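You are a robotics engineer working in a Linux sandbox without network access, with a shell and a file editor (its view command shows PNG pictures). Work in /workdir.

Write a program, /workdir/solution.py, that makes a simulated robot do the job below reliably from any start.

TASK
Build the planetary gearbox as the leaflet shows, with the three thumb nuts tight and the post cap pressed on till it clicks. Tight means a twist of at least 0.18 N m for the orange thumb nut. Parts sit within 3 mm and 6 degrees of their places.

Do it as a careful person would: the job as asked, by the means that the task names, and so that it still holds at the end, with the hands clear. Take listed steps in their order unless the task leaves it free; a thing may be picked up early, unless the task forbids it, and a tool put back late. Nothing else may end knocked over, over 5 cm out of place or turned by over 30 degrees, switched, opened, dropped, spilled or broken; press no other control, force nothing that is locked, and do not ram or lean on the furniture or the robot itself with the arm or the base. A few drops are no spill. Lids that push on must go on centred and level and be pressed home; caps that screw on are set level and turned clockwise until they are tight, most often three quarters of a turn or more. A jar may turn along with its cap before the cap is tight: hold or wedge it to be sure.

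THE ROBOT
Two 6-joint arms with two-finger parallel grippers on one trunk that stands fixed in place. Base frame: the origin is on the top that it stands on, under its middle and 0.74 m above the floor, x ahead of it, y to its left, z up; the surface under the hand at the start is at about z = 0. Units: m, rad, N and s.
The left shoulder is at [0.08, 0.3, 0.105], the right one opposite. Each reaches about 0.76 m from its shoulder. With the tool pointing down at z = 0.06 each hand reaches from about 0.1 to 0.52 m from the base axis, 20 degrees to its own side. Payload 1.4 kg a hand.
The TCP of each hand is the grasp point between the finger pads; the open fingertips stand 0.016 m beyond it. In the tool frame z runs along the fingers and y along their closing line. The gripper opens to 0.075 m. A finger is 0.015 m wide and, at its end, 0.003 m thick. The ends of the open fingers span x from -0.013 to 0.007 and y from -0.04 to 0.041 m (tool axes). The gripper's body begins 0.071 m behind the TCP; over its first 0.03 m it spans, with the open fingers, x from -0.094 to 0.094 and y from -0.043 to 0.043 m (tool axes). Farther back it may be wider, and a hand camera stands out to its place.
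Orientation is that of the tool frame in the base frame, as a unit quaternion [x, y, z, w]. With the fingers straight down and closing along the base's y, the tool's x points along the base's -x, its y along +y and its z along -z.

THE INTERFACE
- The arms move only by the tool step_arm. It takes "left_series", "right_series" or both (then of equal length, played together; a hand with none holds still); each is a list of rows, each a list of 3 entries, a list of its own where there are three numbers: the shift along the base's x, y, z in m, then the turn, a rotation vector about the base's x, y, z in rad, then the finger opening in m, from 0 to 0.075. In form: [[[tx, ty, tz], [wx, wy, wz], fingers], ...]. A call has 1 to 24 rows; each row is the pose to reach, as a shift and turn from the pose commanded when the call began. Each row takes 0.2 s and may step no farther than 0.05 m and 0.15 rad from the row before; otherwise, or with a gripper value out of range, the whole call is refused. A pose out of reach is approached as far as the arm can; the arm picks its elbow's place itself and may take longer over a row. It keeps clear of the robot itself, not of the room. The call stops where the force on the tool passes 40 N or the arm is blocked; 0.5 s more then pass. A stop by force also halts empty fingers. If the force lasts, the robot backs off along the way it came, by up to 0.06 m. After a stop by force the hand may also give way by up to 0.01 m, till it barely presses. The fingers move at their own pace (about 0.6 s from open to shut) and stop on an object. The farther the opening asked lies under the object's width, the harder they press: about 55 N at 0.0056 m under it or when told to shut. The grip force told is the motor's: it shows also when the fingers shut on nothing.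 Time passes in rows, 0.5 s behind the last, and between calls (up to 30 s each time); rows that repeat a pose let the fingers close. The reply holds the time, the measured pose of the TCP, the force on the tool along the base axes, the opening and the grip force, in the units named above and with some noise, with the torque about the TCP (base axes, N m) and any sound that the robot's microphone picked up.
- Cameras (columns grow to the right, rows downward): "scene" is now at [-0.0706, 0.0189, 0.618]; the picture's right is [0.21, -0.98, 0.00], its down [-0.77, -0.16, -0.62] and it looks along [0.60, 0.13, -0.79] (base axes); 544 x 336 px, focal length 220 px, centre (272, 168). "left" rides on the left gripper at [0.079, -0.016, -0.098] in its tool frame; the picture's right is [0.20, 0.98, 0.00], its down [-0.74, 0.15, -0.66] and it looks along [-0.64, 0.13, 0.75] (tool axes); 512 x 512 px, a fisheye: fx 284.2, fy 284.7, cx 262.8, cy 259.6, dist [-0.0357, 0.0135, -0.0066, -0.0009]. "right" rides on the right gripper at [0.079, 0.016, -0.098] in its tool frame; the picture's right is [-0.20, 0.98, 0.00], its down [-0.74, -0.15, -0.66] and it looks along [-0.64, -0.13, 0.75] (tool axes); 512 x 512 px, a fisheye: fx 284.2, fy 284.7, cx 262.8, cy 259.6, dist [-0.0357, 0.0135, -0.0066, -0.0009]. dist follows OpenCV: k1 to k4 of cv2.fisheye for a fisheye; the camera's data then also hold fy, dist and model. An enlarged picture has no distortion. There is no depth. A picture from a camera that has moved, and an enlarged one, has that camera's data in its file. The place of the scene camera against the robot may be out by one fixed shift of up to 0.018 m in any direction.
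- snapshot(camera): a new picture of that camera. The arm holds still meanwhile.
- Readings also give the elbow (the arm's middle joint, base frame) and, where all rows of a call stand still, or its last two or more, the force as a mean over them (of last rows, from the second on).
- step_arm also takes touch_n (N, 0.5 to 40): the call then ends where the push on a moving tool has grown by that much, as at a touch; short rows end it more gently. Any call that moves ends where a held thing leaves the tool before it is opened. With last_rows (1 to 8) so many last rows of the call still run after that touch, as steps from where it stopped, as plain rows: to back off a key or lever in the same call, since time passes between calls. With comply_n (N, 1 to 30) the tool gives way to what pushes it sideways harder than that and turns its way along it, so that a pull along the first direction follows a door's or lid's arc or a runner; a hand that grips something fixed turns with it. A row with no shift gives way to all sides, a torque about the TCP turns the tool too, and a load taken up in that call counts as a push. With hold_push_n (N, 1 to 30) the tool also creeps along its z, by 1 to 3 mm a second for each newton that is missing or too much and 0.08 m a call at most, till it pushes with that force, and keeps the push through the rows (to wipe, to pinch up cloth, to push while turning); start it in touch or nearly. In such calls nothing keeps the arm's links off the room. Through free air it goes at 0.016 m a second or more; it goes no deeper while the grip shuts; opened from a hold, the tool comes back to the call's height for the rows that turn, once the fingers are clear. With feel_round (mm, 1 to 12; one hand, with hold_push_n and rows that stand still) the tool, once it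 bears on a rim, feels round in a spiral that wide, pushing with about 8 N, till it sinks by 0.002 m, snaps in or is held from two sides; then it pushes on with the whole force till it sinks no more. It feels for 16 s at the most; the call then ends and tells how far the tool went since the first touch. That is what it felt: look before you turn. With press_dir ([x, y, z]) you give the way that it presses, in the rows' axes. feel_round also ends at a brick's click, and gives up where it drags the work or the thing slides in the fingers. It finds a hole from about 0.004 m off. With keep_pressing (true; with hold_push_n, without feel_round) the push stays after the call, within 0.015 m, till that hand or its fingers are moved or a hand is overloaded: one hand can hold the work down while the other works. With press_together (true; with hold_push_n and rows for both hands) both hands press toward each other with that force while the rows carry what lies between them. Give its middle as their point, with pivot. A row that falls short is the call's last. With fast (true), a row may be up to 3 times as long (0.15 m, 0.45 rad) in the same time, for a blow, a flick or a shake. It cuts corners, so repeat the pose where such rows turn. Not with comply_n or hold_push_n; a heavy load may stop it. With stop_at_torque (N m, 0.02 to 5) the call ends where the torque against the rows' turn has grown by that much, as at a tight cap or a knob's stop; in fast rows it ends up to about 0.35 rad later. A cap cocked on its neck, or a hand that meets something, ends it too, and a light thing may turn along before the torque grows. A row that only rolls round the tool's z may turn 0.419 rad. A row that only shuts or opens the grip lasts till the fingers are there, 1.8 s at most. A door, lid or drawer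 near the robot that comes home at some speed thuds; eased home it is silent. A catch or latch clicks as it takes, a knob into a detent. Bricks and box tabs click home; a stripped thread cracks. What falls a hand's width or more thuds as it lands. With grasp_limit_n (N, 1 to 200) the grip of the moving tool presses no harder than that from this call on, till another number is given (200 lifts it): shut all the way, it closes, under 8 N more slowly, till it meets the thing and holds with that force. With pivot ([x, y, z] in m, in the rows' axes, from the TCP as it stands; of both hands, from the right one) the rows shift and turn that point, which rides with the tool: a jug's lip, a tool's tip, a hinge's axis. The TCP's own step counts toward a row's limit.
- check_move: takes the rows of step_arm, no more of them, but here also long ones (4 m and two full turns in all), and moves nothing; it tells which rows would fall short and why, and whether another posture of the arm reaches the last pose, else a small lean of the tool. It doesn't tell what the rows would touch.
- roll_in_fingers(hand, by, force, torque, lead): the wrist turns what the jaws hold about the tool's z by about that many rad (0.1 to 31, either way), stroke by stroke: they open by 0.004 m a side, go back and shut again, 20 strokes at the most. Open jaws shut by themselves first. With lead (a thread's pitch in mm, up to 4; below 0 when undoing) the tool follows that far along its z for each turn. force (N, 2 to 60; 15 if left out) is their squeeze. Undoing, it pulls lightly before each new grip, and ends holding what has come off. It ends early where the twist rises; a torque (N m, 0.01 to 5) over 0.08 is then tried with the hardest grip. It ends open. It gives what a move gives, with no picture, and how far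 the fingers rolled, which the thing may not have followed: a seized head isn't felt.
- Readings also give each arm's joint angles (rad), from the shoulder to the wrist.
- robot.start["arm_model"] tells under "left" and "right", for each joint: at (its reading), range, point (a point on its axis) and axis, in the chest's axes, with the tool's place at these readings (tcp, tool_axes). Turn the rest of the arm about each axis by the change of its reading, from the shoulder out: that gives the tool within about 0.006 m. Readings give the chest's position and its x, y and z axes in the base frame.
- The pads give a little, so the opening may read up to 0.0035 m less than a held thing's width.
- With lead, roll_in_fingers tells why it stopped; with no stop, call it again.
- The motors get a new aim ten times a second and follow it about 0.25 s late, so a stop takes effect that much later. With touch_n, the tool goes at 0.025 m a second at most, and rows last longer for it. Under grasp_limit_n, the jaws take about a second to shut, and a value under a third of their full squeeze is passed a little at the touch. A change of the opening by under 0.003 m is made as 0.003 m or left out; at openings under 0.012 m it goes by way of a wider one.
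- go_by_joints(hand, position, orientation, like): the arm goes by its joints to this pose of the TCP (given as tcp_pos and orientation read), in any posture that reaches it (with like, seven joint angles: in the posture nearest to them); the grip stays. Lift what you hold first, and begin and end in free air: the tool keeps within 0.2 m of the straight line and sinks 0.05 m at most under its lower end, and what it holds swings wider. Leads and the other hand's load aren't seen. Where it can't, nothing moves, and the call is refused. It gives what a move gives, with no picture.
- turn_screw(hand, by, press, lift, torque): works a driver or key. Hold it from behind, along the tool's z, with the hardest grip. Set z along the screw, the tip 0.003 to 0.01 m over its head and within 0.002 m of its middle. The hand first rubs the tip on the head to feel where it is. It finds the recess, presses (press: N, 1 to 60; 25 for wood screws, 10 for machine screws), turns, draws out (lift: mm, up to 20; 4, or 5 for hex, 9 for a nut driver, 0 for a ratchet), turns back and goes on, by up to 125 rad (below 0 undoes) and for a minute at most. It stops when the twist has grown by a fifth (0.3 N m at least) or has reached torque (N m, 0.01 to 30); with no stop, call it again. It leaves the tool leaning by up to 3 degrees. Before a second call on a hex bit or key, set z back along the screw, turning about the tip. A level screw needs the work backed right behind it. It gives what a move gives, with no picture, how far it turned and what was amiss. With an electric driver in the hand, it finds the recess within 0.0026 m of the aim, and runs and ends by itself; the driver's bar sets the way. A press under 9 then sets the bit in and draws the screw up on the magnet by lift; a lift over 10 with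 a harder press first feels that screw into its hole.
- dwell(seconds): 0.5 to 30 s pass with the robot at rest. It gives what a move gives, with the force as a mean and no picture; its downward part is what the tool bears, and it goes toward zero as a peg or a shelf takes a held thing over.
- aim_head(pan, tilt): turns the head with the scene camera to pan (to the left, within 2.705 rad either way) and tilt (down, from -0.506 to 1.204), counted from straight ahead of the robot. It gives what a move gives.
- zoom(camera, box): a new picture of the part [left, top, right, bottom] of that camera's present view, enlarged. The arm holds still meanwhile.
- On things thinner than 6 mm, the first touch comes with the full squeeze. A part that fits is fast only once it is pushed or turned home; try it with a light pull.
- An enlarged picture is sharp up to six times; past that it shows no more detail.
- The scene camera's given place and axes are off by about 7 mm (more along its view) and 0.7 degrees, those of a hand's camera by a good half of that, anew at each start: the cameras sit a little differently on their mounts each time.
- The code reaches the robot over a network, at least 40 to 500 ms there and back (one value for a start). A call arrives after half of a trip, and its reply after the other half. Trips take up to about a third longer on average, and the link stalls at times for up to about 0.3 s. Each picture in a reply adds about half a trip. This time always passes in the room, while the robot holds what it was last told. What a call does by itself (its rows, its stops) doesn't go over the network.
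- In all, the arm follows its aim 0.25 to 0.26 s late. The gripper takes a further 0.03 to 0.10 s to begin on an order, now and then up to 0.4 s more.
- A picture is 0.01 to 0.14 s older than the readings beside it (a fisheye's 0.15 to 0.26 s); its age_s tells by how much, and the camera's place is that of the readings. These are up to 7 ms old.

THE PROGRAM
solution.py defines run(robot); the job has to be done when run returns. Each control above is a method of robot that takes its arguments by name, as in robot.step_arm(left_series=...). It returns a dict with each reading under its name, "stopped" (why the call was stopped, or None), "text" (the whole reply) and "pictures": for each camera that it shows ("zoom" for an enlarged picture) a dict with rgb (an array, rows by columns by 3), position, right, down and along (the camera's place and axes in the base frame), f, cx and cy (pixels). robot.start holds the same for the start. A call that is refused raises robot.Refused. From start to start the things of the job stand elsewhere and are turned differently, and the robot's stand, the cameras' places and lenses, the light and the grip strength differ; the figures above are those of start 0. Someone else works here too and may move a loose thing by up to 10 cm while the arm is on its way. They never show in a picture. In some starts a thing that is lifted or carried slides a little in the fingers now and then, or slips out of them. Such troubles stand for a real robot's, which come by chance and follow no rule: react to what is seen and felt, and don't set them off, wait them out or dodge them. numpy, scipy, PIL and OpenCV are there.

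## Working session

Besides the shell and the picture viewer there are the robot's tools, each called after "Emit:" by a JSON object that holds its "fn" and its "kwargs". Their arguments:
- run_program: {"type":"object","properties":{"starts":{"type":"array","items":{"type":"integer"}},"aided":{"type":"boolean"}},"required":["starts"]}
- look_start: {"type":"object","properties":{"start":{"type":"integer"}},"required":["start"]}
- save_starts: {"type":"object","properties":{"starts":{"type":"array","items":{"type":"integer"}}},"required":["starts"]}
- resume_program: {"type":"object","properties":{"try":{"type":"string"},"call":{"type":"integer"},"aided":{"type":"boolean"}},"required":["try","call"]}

Start 0 reads:
t: 0.0
left_tcp_pos: [0.3998, 0.2964, 0.1307]
left_orientation: [-0.004, 1.0, -0.005, 0.004]
left_wrist_force: [0.6, -0.6, -0.1]
left_moment: [-0.03, -0.02, -0.01]
left_width: 0.075
left_finger_force: 0.0
left_joint angles: [0.003, 0.433, 0.0, 1.272, 1.428, 1.56, 0.012]
left_elbow: [0.1907, 0.2989, 0.3451]
right_tcp_pos: [0.3993, -0.2972, 0.1305]
right_orientation: [0.004, 1.0, 0.004, 0.004]
right_wrist_force: [-0.2, 0.4, -0.8]
right_moment: [0.01, 0.0, -0.04]
right_width: 0.075
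right_finger_force: 0.0
right_joint angles: [0.003, 0.435, 0.0, 1.272, 1.429, 1.564, 0.012]
right_elbow: [0.191, -0.299, 0.345]
chest position: [0.0001, -0.0002, 0.1049]
chest axes: [[1.0, 0.0, 0.0], [0.0, 1.0, 0.0], [0.0, 0.0, 1.0]]
head pan, tilt: [0.208, 0.906]
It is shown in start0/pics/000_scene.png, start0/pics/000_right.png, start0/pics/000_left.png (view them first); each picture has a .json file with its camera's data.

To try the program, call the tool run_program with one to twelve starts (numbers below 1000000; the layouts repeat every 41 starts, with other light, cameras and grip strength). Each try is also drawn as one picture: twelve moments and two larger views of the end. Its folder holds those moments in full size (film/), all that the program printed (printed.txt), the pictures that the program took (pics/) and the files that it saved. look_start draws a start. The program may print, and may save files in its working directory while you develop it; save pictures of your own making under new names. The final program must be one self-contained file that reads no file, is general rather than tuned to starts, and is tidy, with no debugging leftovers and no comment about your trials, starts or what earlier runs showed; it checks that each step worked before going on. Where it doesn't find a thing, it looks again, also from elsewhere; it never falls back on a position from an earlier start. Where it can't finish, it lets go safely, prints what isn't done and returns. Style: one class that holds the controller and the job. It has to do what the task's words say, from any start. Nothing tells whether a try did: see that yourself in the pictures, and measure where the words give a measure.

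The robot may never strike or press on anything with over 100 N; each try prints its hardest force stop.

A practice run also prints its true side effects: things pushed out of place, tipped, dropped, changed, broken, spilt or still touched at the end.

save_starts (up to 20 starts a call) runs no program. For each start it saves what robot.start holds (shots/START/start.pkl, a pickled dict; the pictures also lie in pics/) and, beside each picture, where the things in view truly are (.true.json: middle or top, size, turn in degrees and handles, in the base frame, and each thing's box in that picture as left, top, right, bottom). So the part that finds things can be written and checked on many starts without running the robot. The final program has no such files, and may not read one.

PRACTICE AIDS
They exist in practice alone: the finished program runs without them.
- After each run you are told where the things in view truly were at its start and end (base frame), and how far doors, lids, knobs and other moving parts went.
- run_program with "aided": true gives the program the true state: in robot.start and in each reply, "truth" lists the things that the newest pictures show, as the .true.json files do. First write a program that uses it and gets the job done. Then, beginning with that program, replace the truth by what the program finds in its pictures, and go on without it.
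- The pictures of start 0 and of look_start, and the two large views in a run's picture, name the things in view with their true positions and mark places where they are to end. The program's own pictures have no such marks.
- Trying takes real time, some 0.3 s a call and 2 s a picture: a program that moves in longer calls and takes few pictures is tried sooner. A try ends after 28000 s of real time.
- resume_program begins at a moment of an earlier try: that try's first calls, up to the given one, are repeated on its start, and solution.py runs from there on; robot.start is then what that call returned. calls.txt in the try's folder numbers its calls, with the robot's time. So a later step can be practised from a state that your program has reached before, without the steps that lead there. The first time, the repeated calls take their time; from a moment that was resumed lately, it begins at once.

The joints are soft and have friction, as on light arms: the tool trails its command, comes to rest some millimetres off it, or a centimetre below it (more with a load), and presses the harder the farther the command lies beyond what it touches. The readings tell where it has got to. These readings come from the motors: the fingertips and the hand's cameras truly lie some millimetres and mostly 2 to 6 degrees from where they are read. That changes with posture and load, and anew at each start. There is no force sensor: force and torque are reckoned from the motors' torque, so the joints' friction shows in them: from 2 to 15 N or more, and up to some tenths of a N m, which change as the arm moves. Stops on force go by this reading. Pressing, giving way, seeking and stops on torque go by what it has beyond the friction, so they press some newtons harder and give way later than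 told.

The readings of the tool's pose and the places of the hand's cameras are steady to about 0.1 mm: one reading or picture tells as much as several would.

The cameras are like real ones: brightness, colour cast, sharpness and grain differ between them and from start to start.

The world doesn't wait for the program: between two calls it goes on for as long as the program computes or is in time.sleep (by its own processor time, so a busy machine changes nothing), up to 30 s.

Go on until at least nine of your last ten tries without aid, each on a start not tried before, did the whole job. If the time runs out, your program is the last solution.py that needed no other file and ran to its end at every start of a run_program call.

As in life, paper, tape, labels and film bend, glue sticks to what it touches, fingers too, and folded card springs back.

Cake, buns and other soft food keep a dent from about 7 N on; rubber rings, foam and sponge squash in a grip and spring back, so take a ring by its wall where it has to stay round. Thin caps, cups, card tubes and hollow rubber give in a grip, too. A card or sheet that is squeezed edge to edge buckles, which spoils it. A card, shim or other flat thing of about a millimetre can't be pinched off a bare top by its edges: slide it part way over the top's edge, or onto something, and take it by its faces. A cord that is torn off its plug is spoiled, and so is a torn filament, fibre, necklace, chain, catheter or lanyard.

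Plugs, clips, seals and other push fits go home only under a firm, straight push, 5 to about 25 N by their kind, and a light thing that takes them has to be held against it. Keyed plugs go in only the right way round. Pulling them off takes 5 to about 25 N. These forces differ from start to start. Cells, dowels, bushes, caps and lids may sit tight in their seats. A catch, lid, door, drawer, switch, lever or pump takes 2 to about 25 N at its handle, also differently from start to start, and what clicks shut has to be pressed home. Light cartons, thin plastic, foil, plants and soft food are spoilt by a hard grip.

```bash
cd /workdir; ls -laR . | head -50; nproc; free -g; python3 -c "import cv2, scipy, numpy; print(cv2.__version__, scipy.__version__, numpy.__version__)"; python3 --version; for f in start0/pics/*.json; do echo $f; cat $f; echo; done
```

```text
.:
total 16
drwxr-xr-x  4 agent agent 4096 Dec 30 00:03 .
drwxr-xr-x 22 root  root  4096 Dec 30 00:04 ..
drwxr-xr-x  2 agent agent 4096 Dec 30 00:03 pics
drwxr-xr-x  3 agent agent 4096 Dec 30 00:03 start0

./pics:
total 8
drwxr-xr-x 2 agent agent 4096 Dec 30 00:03 .
drwxr-xr-x 4 agent agent 4096 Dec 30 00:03 ..

./start0:
total 12
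drwxr-xr-x 3 agent agent 4096 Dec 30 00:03 .
drwxr-xr-x 4 agent agent 4096 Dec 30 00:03 ..
drwxr-xr-x 2 agent agent 4096 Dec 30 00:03 pics

./start0/pics:
total 1088
drwxr-xr-x 2 agent agent   4096 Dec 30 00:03 .
drwxr-xr-x 3 agent agent   4096 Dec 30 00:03 ..
-rw-r--r-- 1 agent agent    274 Jan  1  1970 000_left.json
-rw-r--r-- 1 agent agent 382324 Jan  1  1970 000_left.png
-rw-r--r-- 1 agent agent    277 Jan  1  1970 000_right.json
-rw-r--r-- 1 agent agent 397788 Jan  1  1970 000_right.png
-rw-r--r-- 1 agent agent    198 Jan  1  1970 000_scene.json
-rw-r--r-- 1 agent agent 303970 Jan  1  1970 000_scene.png
2
               total        used        free      shared  buff/cache   available
Mem:               3           0           3           0           0           3
Swap:              0           0           0
4.12.0 1.16.1 2.3.5
Python 3.13.15
start0/pics/000_left.json
{"position": [0.3202, 0.2811, 0.2279], "right": [-0.2093, 0.9777, -0.0126], "down": [0.7314, 0.1651, 0.6617], "along": [0.649, 0.1293, -0.7497], "f": 284.2, "cx": 262.8, "cy": 259.6, "fy": 284.7, "dist": [-0.0357, 0.0135, -0.0066, -0.0009], "model": "fisheye", "age_s": 0.2}
start0/pics/000_right.json
{"position": [0.3204, -0.2803, 0.2281], "right": [0.2122, 0.9772, 0.0076], "down": [0.7324, -0.1641, 0.6608], "along": [0.647, -0.1347, -0.7505], "f": 284.2, "cx": 262.8, "cy": 259.6, "fy": 284.7, "dist": [-0.0357, 0.0135, -0.0066, -0.0009], "model": "fisheye", "age_s": 0.197}
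start0/pics/000_scene.json
{"position": [-0.0706, 0.0189, 0.618], "right": [0.2064, -0.9785, 0.0], "down": [-0.7697, -0.1624, -0.6174], "along": [0.6041, 0.1274, -0.7866], "f": 219.8, "cx": 272.0, "cy": 168.0, "age_s": 0.108}
```

View /workdir/start0/pics/000_scene.png

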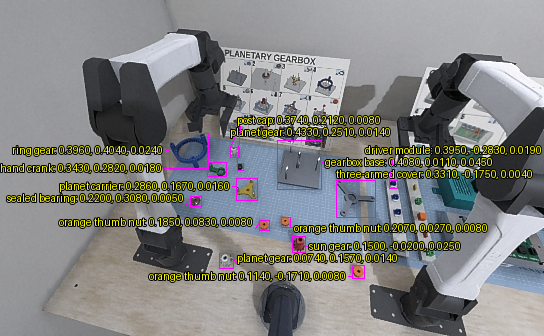

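View /workdir/start0/pics/000_right.png

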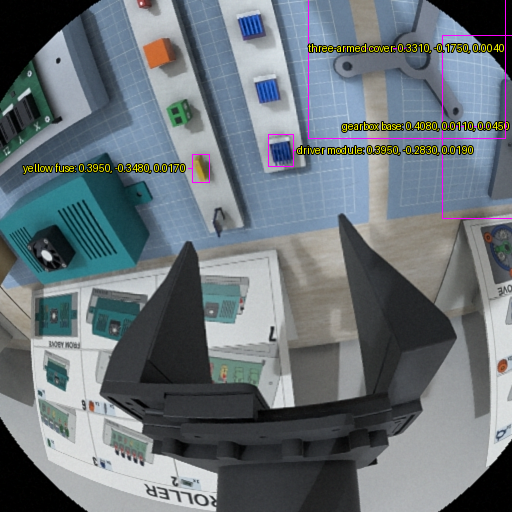

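View /workdir/start0/pics/000_left.png

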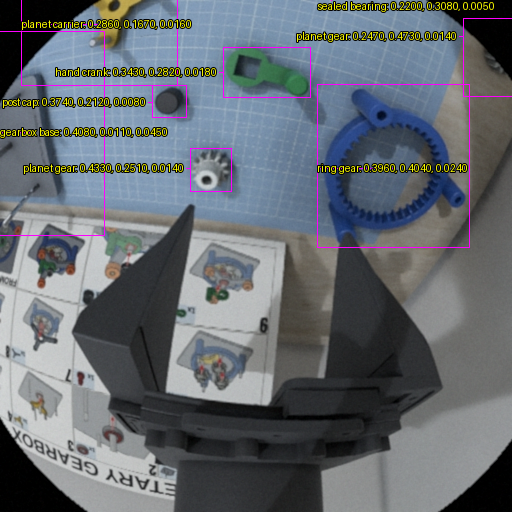

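```bash
cd /workdir; cat > solution.py <<'EOF'
import numpy as np, pickle
from PIL import Image
def run(robot):
    s = robot.start
    print({k:v for k,v in s.items() if k not in ('pictures',)})
    print([m for m in dir(robot) if not m.startswith('_')])
    r = robot.zoom(camera='scene', box=[210,40,360,150])
    print({k:v for k,v in r.items() if k not in ('pictures',)})
    for k,p in r['pictures'].items():
        print(k, {a:(b if a!='rgb' else b.shape) for a,b in p.items()})
    for box in ([220,55,290,105],[280,60,350,110],[220,90,290,140],[275,95,345,145],[160,120,260,210],[260,130,380,230],[200,200,380,300]):
        robot.zoom(camera='scene', box=box)
EOF
```

```text
(no output)
```

Emit:
{"fn": "run_program", "kwargs": {"starts": [0], "aided": true}}

```text
start 0: the program ran to its end; ended at 3 s after 8 calls; force stops 0; side effects: none; picture: runs/001_start0/film.png
truly, at the start (base frame, m): gearbox base middle [0.408, 0.011, 0.045], turned -179.0 degrees; sealed bearing middle [0.22, 0.308, 0.005], turned -121.0 degrees; planet carrier middle [0.286, 0.167, 0.016], turned -156.0 degrees; ring gear middle [0.396, 0.404, 0.024], turned 6.0 degrees; planet gear middle [0.433, 0.251, 0.014], turned 36.0 degrees; planet gear middle [0.074, 0.157, 0.014], turned 63.0 degrees; planet gear middle [0.247, 0.473, 0.014], turned -177.0 degrees; sun gear middle [0.15, -0.02, 0.025], turned -165.0 degrees; three-armed cover middle [0.331, -0.175, 0.004], turned -172.0 degrees; hand crank middle [0.343, 0.282, 0.018], turned 84.0 degrees; orange thumb nut middle [0.207, 0.027, 0.008], turned -112.0 degrees; orange thumb nut middle [0.114, -0.171, 0.008], turned 164.0 degrees; orange thumb nut middle [0.185, 0.083, 0.008], turned 62.0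 degrees; post cap middle [0.374, 0.212, 0.008], turned 122.0 degrees; driver module middle [0.395, -0.283, 0.019], turned -90.0 degrees; yellow fuse middle [0.395, -0.348, 0.017], turned -90.0 degrees
truly, at the end (base frame, m): gearbox base middle [0.408, 0.011, 0.045], turned -179.0 degrees; sealed bearing middle [0.22, 0.308, 0.005], turned -121.0 degrees; planet carrier middle [0.286, 0.167, 0.016], turned -156.0 degrees; ring gear middle [0.396, 0.404, 0.024], turned 6.0 degrees; planet gear middle [0.433, 0.251, 0.014], turned 36.0 degrees; planet gear middle [0.074, 0.157, 0.014], turned 63.0 degrees; planet gear middle [0.247, 0.473, 0.014], turned -177.0 degrees; sun gear middle [0.15, -0.02, 0.025], turned -165.0 degrees; three-armed cover middle [0.331, -0.175, 0.004], turned -172.0 degrees; hand crank middle [0.343, 0.282, 0.018], turned 84.0 degrees; orange thumb nut middle [0.207, 0.027, 0.008], turned -112.0 degrees; orange thumb nut middle [0.114, -0.171, 0.008], turned 164.0 degrees; orange thumb nut middle [0.185, 0.083, 0.008], turned 62.0 degrees; post cap middle [0.374, 0.212, 0.008], turned 122.0 degrees; driver module middle [0.395, -0.283, 0.019], turned -90.0 degrees; yellow fuse middle [0.395, -0.348, 0.017], turned -90.0 degrees
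 'size': [0.14, 0.134, 0.089], 'yaw': -179.0, 'tilt': 0, 'foot_top_z': [0.0, 0.089]}, {'name': 'sealed bearing', 'centre': [0.22, 0.308, 0.005], 'size': [0.03, 0.03, 0.009], 'yaw': -121.0, 'tilt': 0, 'foot_top_z': [0.0, 0.009]}, {'name': 'planet carrier', 'centre': [0.286, 0.167, 0.016], 'size': [0.068, 0.061, 0.031], 'yaw': -156.0, 'tilt': 0, 'foot_top_z': [0.0, 0.031]}, {'name': 'ring gear', 'centre': [0.396, 0.404, 0.024], 'size': [0.124, 0.126, 0.048], 'yaw': 6.0, 'tilt': 0, 'foot_top_z': [0.0, 0.048]}, {'name': 'planet gear', 'centre': [0.433, 0.251, 0.014], 'size': [0.034, 0.034, 0.027], 'yaw': 36.0, 'tilt': 0, 'foot_top_z': [0.0, 0.027]}, {'name': 'planet gear', 'centre': [0.074, 0.157, 0.014], 'size': [0.034, 0.034, 0.027], 'yaw': 63.0, 'tilt': 0, 'foot_top_z': [0.0, 0.027]}, {'name': 'planet gear', 'centre': [0.247, 0.473, 0.014], 'size': [0.034, 0.034, 0.027], 'yaw': -177.0, 'tilt': 0, 'foot_top_z': [0.0, 0.027]}, {'name': 'sun gear', 'centre': [0.15, -0.02, 0.025], 'size': [0.033, 0.033, 0.05], 'yaw': -165.0, 'tilt': 0, 'foot_top_z': [0.0, 0.05]}, {'name': 'three-armed cover', 'centre': [0.331, -0.175, 0.004], 'size': [0.126, 0.112, 0.008], 'yaw': -172.0, 'tilt': 0, 'foot_top_z': [0.0, 0.008]}, {'name': 'hand crank', 'centre': [0.343, 0.282, 0.018], 'size': [0.058, 0.031, 0.036], 'yaw': 84.0, 'tilt': 0, 'foot_top_z': [0.0, 0.036]}, {'name': 'orange thumb nut', 'centre': [0.207, 0.027, 0.008], 'size': [0.025, 0.024, 0.016], 'yaw': -112.0, 'tilt': 0, 'foot_top_z': [0.0, 0.016]}, {'name': 'orange thumb nut', 'centre': [0.114, -0.171, 0.008], 'size': [0.025, 0.024, 0.016], 'yaw': 164.0, 'tilt': 0, 'foot_top_z': [0.0, 0.016]}, {'name': 'orange thumb nut', 'centre': [0.185, 0.083, 0.008], 'size': [0.025, 0.024, 0.016], 'yaw': 62.0, 'tilt': 0, 'foot_top_z': [0.0, 0.016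]}, {'name': 'post cap', 'centre': [0.374, 0.212, 0.008], 'size': [0.02, 0.02, 0.015], 'yaw': 122.0, 'tilt': 0, 'foot_top_z': [0.0, 0.015]}, {'name': 'driver module', 'centre': [0.395, -0.283, 0.019], 'size': [0.016, 0.021, 0.024], 'yaw': -90.0, 'tilt': 0, 'foot_top_z': [0.007, 0.031]}, {'name': 'yellow fuse', 'centre': [0.395, -0.348, 0.017], 'size': [0.005, 0.019, 0.02], 'yaw': -90.0, 'tilt': 0, 'foot_top_z': [0.007, 0.027]}]}
zoom {'position': array([-0.0706,  0.0189,  0.618 ]), 'right': array([ 0.2064, -0.9785,  0.    ]), 'down': array([-0.7697, -0.1624, -0.6174]), 'along': array([ 0.6041,  0.1274, -0.7866]), 'f': 671.3, 'cx': 232.3, 'cy': 391.0, 'age_s': 0.104, 'rgb': (336, 544, 3)}
```

```bash
cd /workdir; ls -R runs/001_start0; cat runs/001_start0/printed.txt | cut -c1-6000; cat runs/001_start0/calls.txt
```

```text
runs/001_start0:
calls.txt
film
film.png
pics
printed.txt
solution.py

runs/001_start0/film:
00_0s.png
01_0s.png
02_0s.png
03_0s.png
04_0s.png
05_0s.png
06_3s.png
07_3s.png
08_3s.png
09_3s.png
10_3s.png
11_3s.png

runs/001_start0/pics:
000_left.json
000_left.png
000_right.json
000_right.png
000_scene.json
000_scene.png
001_zoom.json
001_zoom.png
002_zoom.json
002_zoom.png
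003_zoom.json
003_zoom.png
004_zoom.json
004_zoom.png
005_zoom.json
005_zoom.png
006_zoom.json
006_zoom.png
007_zoom.json
007_zoom.png
008_zoom.json
008_zoom.png
{'stopped': None, 'text': 't: 0.0\nleft_tcp_pos: [0.3998, 0.2964, 0.1307]\nleft_orientation: [-0.004, 1.0, -0.005, 0.004]\nleft_wrist_force: [0.6, -0.6, -0.1]\nleft_moment: [-0.03, -0.02, -0.01]\nleft_width: 0.075\nleft_finger_force: 0.0\nleft_joint angles: [0.003, 0.433, 0.0, 1.272, 1.428, 1.56, 0.012]\nleft_elbow: [0.1907, 0.2989, 0.3451]\nright_tcp_pos: [0.3993, -0.2972, 0.1305]\nright_orientation: [0.004, 1.0, 0.004, 0.004]\nright_wrist_force: [-0.2, 0.4, -0.8]\nright_moment: [0.01, 0.0, -0.04]\nright_width: 0.075\nright_finger_force: 0.0\nright_joint angles: [0.003, 0.435, 0.0, 1.272, 1.429, 1.564, 0.012]\nright_elbow: [0.191, -0.299, 0.345]\nchest position: [0.0001, -0.0002, 0.1049]\nchest axes: [[1.0, 0.0, 0.0], [0.0, 1.0, 0.0], [0.0, 0.0, 1.0]]\nhead pan, tilt: [0.208, 0.906]', 't': 0.0, 'left_tcp_pos': [0.3998, 0.2964, 0.1307], 'left_orientation': [-0.004, 1.0, -0.005, 0.004], 'left_wrist_force': [0.6, -0.6, -0.1], 'left_moment': [-0.03, -0.02, -0.01], 'left_width': 0.075, 'left_finger_force': 0.0, 'left_joint angles': [0.003, 0.433, 0.0, 1.272, 1.428, 1.56, 0.012], 'left_elbow': [0.1907, 0.2989, 0.3451], 'right_tcp_pos': [0.3993, -0.2972, 0.1305], 'right_orientation': [0.004, 1.0, 0.004, 0.004], 'right_wrist_force': [-0.2, 0.4, -0.8], 'right_moment': [0.01, 0.0, -0.04], 'right_width': 0.075, 'right_finger_force': 0.0, 'right_joint angles': [0.003, 0.435, 0.0, 1.272, 1.429, 1.564, 0.012], 'right_elbow': [0.191, -0.299, 0.345], 'chest position': [0.0001, -0.0002, 0.1049], 'chest axes': [[1.0, 0.0, 0.0], [0.0, 1.0, 0.0], [0.0, 0.0, 1.0]], 'head pan, tilt': [0.208, 0.906], 'truth': [{'name': 'gearbox base',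 'centre': [0.408, 0.011, 0.045], 'size': [0.14, 0.134, 0.089], 'yaw': -179.0, 'tilt': 0, 'foot_top_z': [0.0, 0.089]}, {'name': 'sealed bearing', 'centre': [0.22, 0.308, 0.005], 'size': [0.03, 0.03, 0.009], 'yaw': -121.0, 'tilt': 0, 'foot_top_z': [0.0, 0.009]}, {'name': 'planet carrier', 'centre': [0.286, 0.167, 0.016], 'size': [0.068, 0.061, 0.031], 'yaw': -156.0, 'tilt': 0, 'foot_top_z': [0.0, 0.031]}, {'name': 'ring gear', 'centre': [0.396, 0.404, 0.024], 'size': [0.124, 0.126, 0.048], 'yaw': 6.0, 'tilt': 0, 'foot_top_z': [0.0, 0.048]}, {'name': 'planet gear', 'centre': [0.433, 0.251, 0.014], 'size': [0.034, 0.034, 0.027], 'yaw': 36.0, 'tilt': 0, 'foot_top_z': [0.0, 0.027]}, {'name': 'planet gear', 'centre': [0.074, 0.157, 0.014], 'size': [0.034, 0.034, 0.027], 'yaw': 63.0, 'tilt': 0, 'foot_top_z': [0.0, 0.027]}, {'name': 'planet gear', 'centre': [0.247, 0.473, 0.014], 'size': [0.034, 0.034, 0.027], 'yaw': -177.0, 'tilt': 0, 'foot_top_z': [0.0, 0.027]}, {'name': 'sun gear', 'centre': [0.15, -0.02, 0.025], 'size': [0.033, 0.033, 0.05], 'yaw': -165.0, 'tilt': 0, 'foot_top_z': [0.0, 0.05]}, {'name': 'three-armed cover', 'centre': [0.331, -0.175, 0.004], 'size': [0.126, 0.112, 0.008], 'yaw': -172.0, 'tilt': 0, 'foot_top_z': [0.0, 0.008]}, {'name': 'hand crank', 'centre': [0.343, 0.282, 0.018], 'size': [0.058, 0.031, 0.036], 'yaw': 84.0, 'tilt': 0, 'foot_top_z': [0.0, 0.036]}, {'name': 'orange thumb nut', 'centre': [0.207, 0.027, 0.008], 'size': [0.025, 0.024, 0.016], 'yaw': -112.0, 'tilt': 0, 'foot_top_z': [0.0, 0.016]}, {'name': 'orange thumb nut', 'centre': [0.114, -0.171, 0.008], 'size': [0.025, 0.024, 0.016], 'yaw': 164.0, 'tilt': 0, 'foot_top_z': [0.0, 0.016]}, {'name': 'orange thumb nut', 'centre': [0.185, 0.083, 0.008], 'size': [0.025, 0.024, 0.016], 'yaw': 62.0, 'tilt':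 0, 'foot_top_z': [0.0, 0.016]}, {'name': 'post cap', 'centre': [0.374, 0.212, 0.008], 'size': [0.02, 0.02, 0.015], 'yaw': 122.0, 'tilt': 0, 'foot_top_z': [0.0, 0.015]}, {'name': 'driver module', 'centre': [0.395, -0.283, 0.019], 'size': [0.016, 0.021, 0.024], 'yaw': -90.0, 'tilt': 0, 'foot_top_z': [0.007, 0.031]}, {'name': 'yellow fuse', 'centre': [0.395, -0.348, 0.017], 'size': [0.005, 0.019, 0.02], 'yaw': -90.0, 'tilt': 0, 'foot_top_z': [0.007, 0.027]}], 'arm_model': {'left': {'at': [0.00384, 0.43284, 0.0, 1.27252, 1.4275, 1.5605, 0.01169], 'range': [[-2.58309, 3.01942], [-1.53589, 2.05949], [0.0, 0.0], [0.03491, 3.05433], [-1.53589, 1.53589], [0.03491, 3.10669], [-2.05949, 2.05949]], 'point': [[0.06, 0.3, -0.0409], [0.08, 0.2999, 0.0], [0.08, 0.2999, 0.0], [0.1907, 0.2995, 0.2397], [0.4416, 0.2985, 0.2663], [0.4817, 0.2984, 0.1927], [0.4425, 0.2981, 0.157]], 'axis': [[0.0, 0.0, -1.0], [0.0039, 1.0, 0.0], [0.0, 0.0, 0.0], [0.0039, 1.0, 0.0], [0.0039, 1.0, 0.0], [1.0, -0.0039, 0.0088], [-0.0087, 0.0104, 0.9999]], 'slides': [False, False, False, False, False, False, False], 'tcp': [0.3997, 0.2964, 0.0257], 'tool_axes': [[-0.9999, -0.0078, -0.0087], [-0.0077, 0.9999, -0.0105], [0.0087, -0.0104, -0.9999]]}, 'right': {'at': [0.00401, 0.43406, 0.0, 1.27147, 1.42942, 1.56399, 0.01239], 'range': [[-2.58309, 3.01942], [-1.53589, 2.05949], [0.0, 0.0], [0.03491, 3.05433], [-1.53589, 1.53589], [0.03491, 3.10669], [-2.05949, 2.05949]], 'point': [[0.06, -0.3, -0.0409], [0.08, -0.2999, 0.0], [0.08, -0.2999, 0.0], [0.191, -0.2995, 0.2396], [0.4419, -0.2985, 0.2661], [0.4819, -0.2983, 0.1924], [0.4426, -0.2983, 0.1568]], 'axis': [[0.0, 0.0, 1.0], [-0.0039, 1.0, 0.0], [0.0, 0.0, 0.0], [-0.0039, 1.0, 0.0], [-0.0039, 1.0, 0.0], [-1.0, -0.0039, -0.0066], [0.0065, 0.0068, -1.0]], 'slides':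 [False, False, False, False, False, False, False], 'tcp': [0.3994, -0.297, 0.0255], 'tool_axes': [[-0.9999, 0.0085, -0.0065], [0.0085, 0.9999, 0.0068], [0.0065, 0.0068, -1.0]]}}}
['Refused', 'start']
{'stopped': None, 'text': '3.05 times; it has an f, cx and cy of its own', '3.05 times; it has an f, cx and cy of its own': '', 'truth': [{'name': 'gearbox base', 'centre': [0.408, 0.011, 0.045], 'size': [0.14, 0.134, 0.089], 'yaw': -179.0, 'tilt': 0, 'foot_top_z': [0.0, 0.089]}, {'name': 'sealed bearing', 'centre': [0.22, 0.308, 0.005], 'size': [0.03, 0.03, 0.009], 'yaw': -121.0, 'tilt': 0, 'foot_top_z': [0.0, 0.009]}, {'name': 'planet carrier', 'centre': [0.286, 0.167, 0.016], 'size': [0.068, 0.061, 0.031], 'yaw': -156.0, 'tilt': 0, 'foot_top_z': [0.0, 0.031]}, {'name': 'ring gear', 'centre': [0.396, 0.404, 0.024], 'size': [0.124, 0.126, 0.048], 'yaw': 6.0, 'tilt': 0, 'foot_top_z': [0.0, 0.048]}, {'name': 'planet gear', 'centre': [0.433, 0.251, 0.014], 'size': [0.034, 0.034, 0.027], 'yaw': 36.0, 'tilt': 0, 'foot_top_z': [0.0, 0.027]}, {'name': 'planet gear', 'centre': [0.074, 0.157, 0.014], 'size': [0.034, 0.034, 0.027], 'yaw': 63.0, 'tilt': 0, 'foot_top_z': [0.0, 0.027]}, {'name': 'planet gear', 'centre': [0.247, 0.473, 0.014], 'size': [0.034, 0.034, 0.027], 'yaw': -177.0, 'tilt': 0, 'foot_top_z': [0.0, 0.027]}, {'name': 'sun gear', 'centre': [0.15, -0.02, 0.025], 'size': [0.033, 0.033, 0.05], 'yaw': -165.0, 'tilt': 0, 'foot_top_z': [0.0, 0.05]}, {'name': 'three-armed cover', 'centre': [0.331, -0.175, 0.004], 'size': [0.126, 0.112, 0.008], 'yaw': -172.0, 'tilt': 0, 'foot_top_z': [0.0, 0.008]}, {'name': 'hand crank', 'centre': [0.343, 0.282, 0.018], 'size': [0.058, 0.031, 0.036], 'yaw': 84.0, 'tilt': 0, 'foot_top_z': [0.0, 0.036]}, {'name': 'orange thumb nut', 'centre': [0.207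, 0.027, 0.008], 'size': [0.025, 0.024, 0.016], 'yaw': -112.0, 'tilt': 0, 'foot_top_z': [0.0, 0.016]}, {'name': 'orange thumb nut', 'centre': [0.114, -0.171, 0.008], 'size': [0.025, 0.024, 0.016], 'yaw': 164.0, 'tilt': 0, 'foot_top_z': [0.0, 0.016]}, {'name': 'orange thumb nut', 'centre': [0.185, 0.083, 0.008], 'size': [0.025, 0.024, 0.016], 'yaw': 62.0, 'tilt': 0, 'foot_top_z': [0.0, 0.016]}, {'name': 'post cap', 'centre': [0.374, 0.212, 0.008], 'size': [0.02, 0.02, 0.015], 'yaw': 122.0, 'tilt': 0, 'foot_top_z': [0.0, 0.015]}, {'name': 'driver module', 'centre': [0.395, -0.283, 0.019], 'size': [0.016, 0.021, 0.024], 'yaw': -90.0, 'tilt': 0, 'foot_top_z': [0.007, 0.031]}, {'name': 'yellow fuse', 'centre': [0.395, -0.348, 0.017], 'size': [0.005, 0.019, 0.02], 'yaw': -90.0, 'tilt': 0, 'foot_top_z': [0.007, 0.027]}]}
zoom {'position': array([-0.0706,  0.0189,  0.618 ]), 'right': array([ 0.2064, -0.9785,  0.    ]), 'down': array([-0.7697, -0.1624, -0.6174]), 'along': array([ 0.6041,  0.1274, -0.7866]), 'f': 671.3, 'cx': 232.3, 'cy': 391.0, 'age_s': 0.104, 'rgb': (336, 544, 3)}
1 0.1 s zoom
2 0.5 s zoom
3 0.8 s zoom
4 1.1 s zoom
5 1.4 s zoom
6 1.8 s zoom
7 2.1 s zoom
8 2.4 s zoom
```

View /workdir/runs/001_start0/film.png

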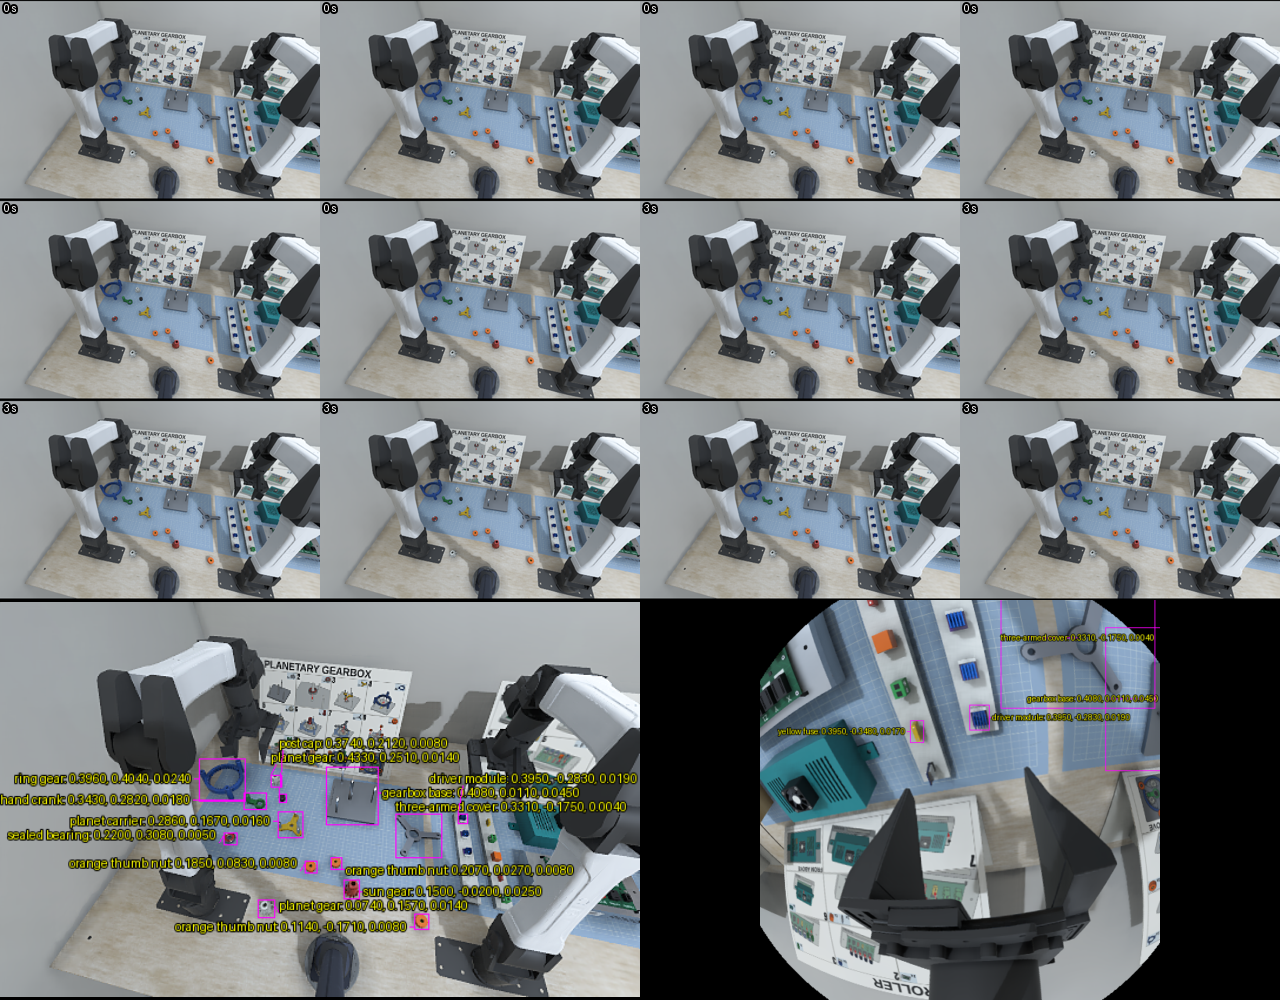

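```bash
cd /workdir; cat > /workdir/mont.py <<'EOF'
import sys
from PIL import Image, ImageDraw
def mont(files, out, cols=2, scale=1.0, label=True):
    ims=[Image.open(f).convert('RGB') for f in files]
    ims=[i.resize((int(i.width*scale),int(i.height*scale)),Image.LANCZOS) for i in ims]
    w=max(i.width for i in ims);h=max(i.height for i in ims)
    rows=(len(ims)+cols-1)//cols
    M=Image.new('RGB',(w*cols,h*rows))
    for k,i in enumerate(ims):
        if label:
            d=ImageDraw.Draw(i); d.rectangle([0,0,110,11],fill=(0,0,0)); d.text((2,0),files[k].split('/')[-1][:-4],fill=(255,255,0))
        M.paste(i,((k%cols)*w,(k//cols)*h))
    M.save(out)
if __name__=='__main__':
    mont(sys.argv[4:],sys.argv[1],int(sys.argv[2]),float(sys.argv[3]))
EOF
python3 mont.py /tmp/m.png 2 1.4 runs/001_start0/pics/00[2-5]_zoom.png;python3 mont.py /tmp/m2.png 2 1.4 runs/001_start0/pics/00[1678]_zoom.png
```

```text
(no output)
```

View /tmp/m.png

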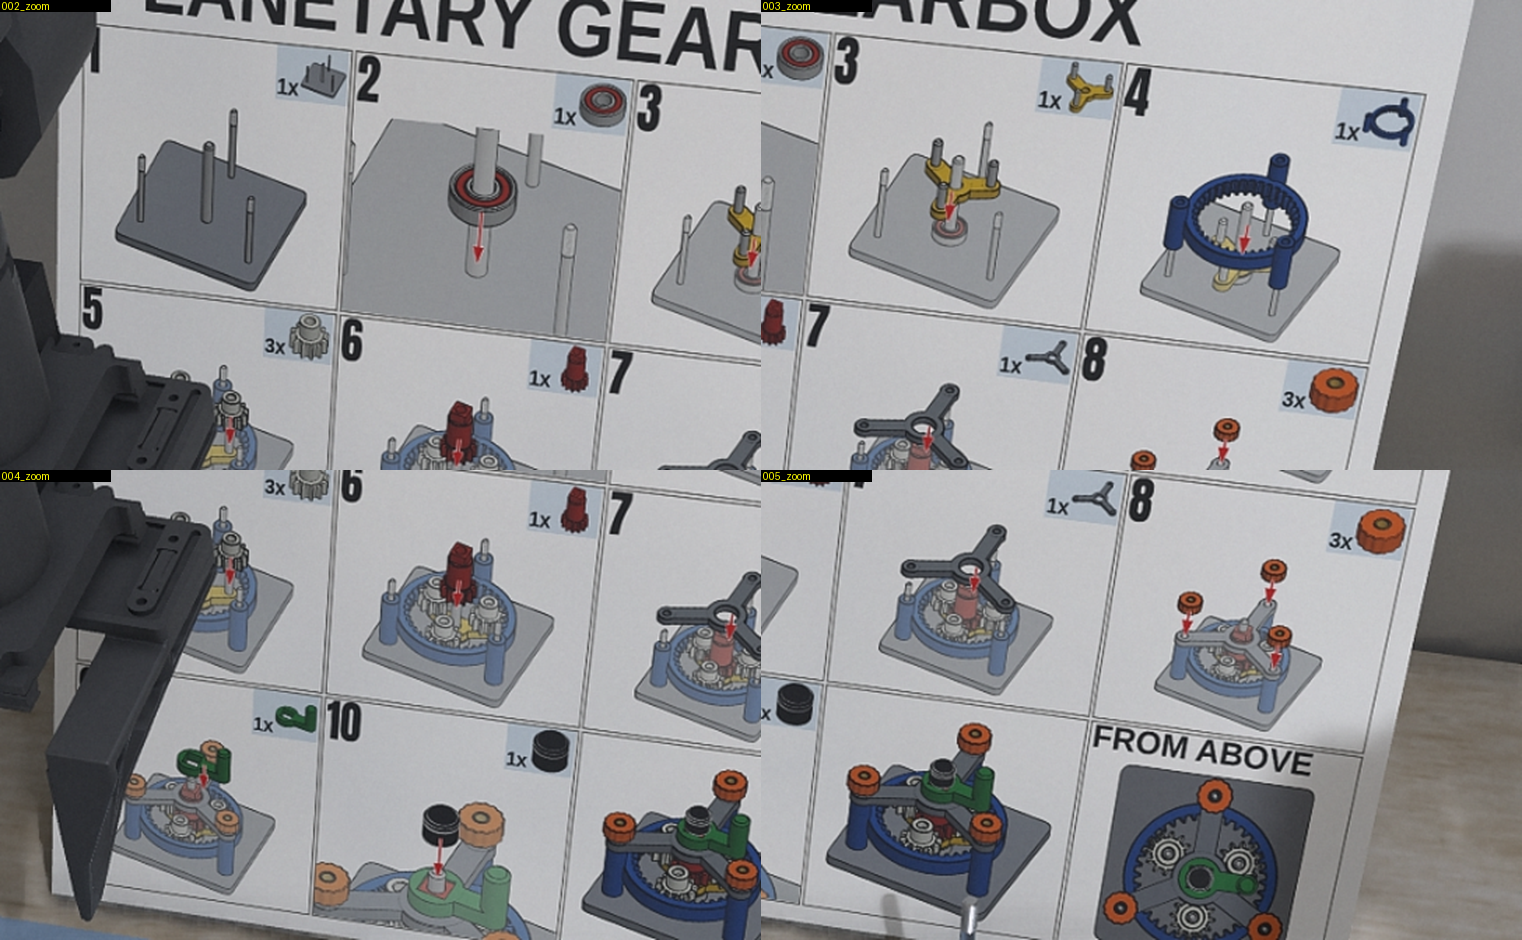

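View /tmp/m2.png

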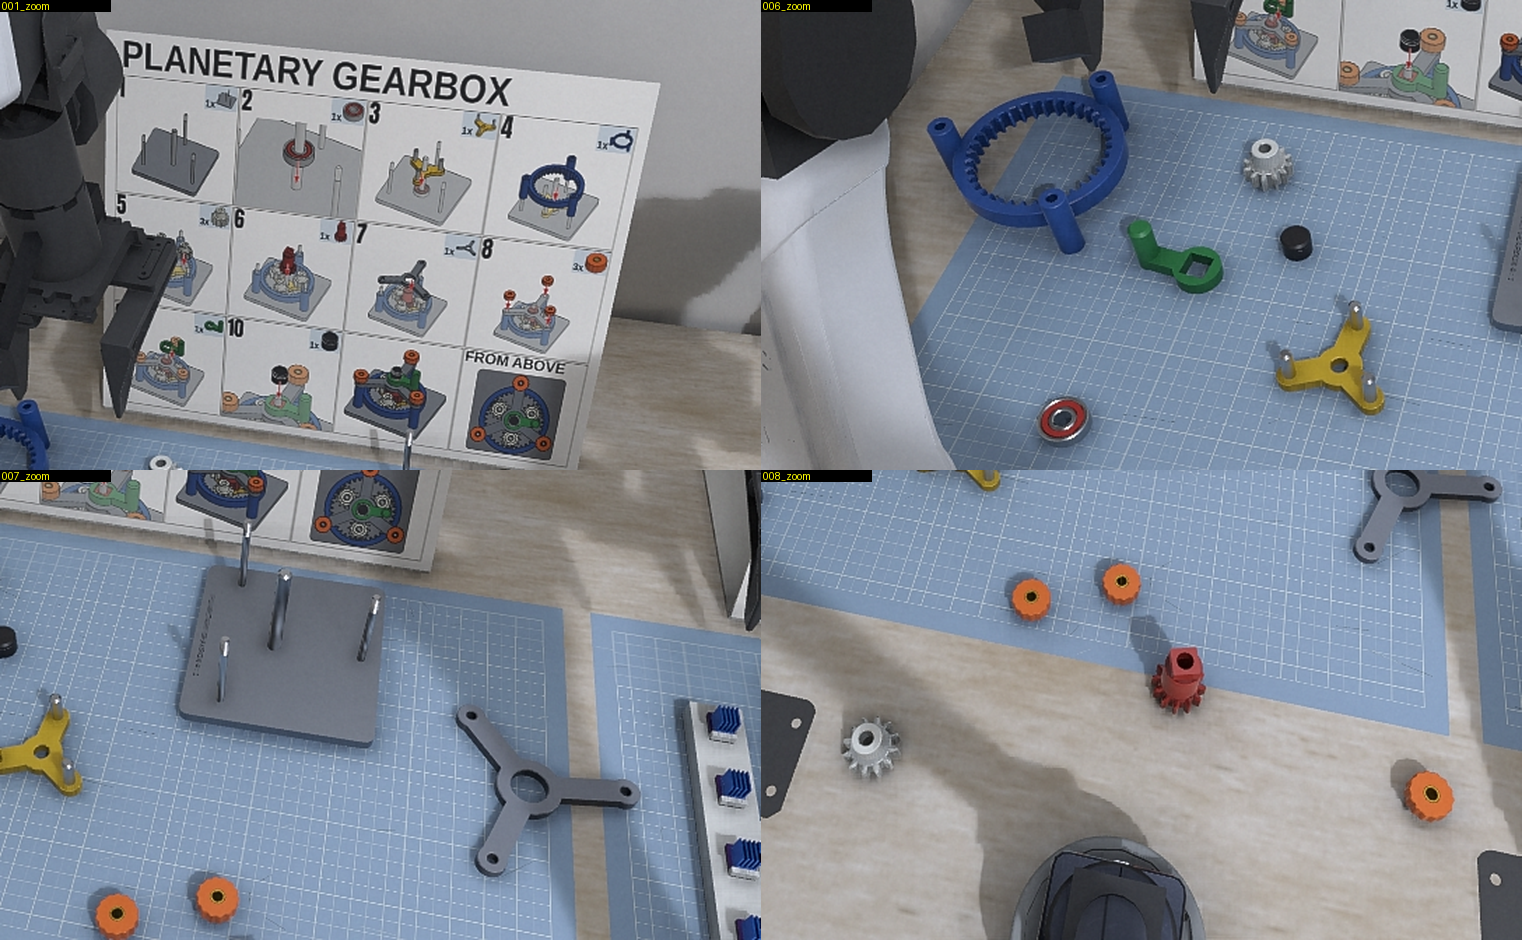

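Emit:
{"fn": "save_starts", "kwargs": {"starts": [0,1,2,3,4,5,6,7,8,9,10,11,12,13,14,15]}}

```text
shots/0: start.pkl, pics/000_scene.true.json, pics/000_right.true.json, pics/000_left.true.json
shots/1: start.pkl, pics/000_scene.true.json, pics/000_right.true.json, pics/000_left.true.json
shots/2: start.pkl, pics/000_scene.true.json, pics/000_right.true.json, pics/000_left.true.json
shots/3: start.pkl, pics/000_scene.true.json, pics/000_right.true.json, pics/000_left.true.json
shots/4: start.pkl, pics/000_scene.true.json, pics/000_right.true.json, pics/000_left.true.json
shots/5: start.pkl, pics/000_scene.true.json, pics/000_right.true.json, pics/000_left.true.json
shots/6: start.pkl, pics/000_scene.true.json, pics/000_right.true.json, pics/000_left.true.json
shots/7: start.pkl, pics/000_scene.true.json, pics/000_right.true.json, pics/000_left.true.json
shots/8: start.pkl, pics/000_scene.true.json, pics/000_right.true.json, pics/000_left.true.json
shots/9: start.pkl, pics/000_scene.true.json, pics/000_right.true.json, pics/000_left.true.json
shots/10: start.pkl, pics/000_scene.true.json, pics/000_right.true.json, pics/000_left.true.json
shots/11: start.pkl, pics/000_scene.true.json, pics/000_right.true.json, pics/000_left.true.json
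shots/12: start.pkl, pics/000_scene.true.json, pics/000_right.true.json, pics/000_left.true.json
shots/13: start.pkl, pics/000_scene.true.json, pics/000_right.true.json, pics/000_left.true.json
shots/14: start.pkl, pics/000_scene.true.json, pics/000_right.true.json, pics/000_left.true.json
shots/15: start.pkl, pics/000_scene.true.json, pics/000_right.true.json, pics/000_left.true.json
```

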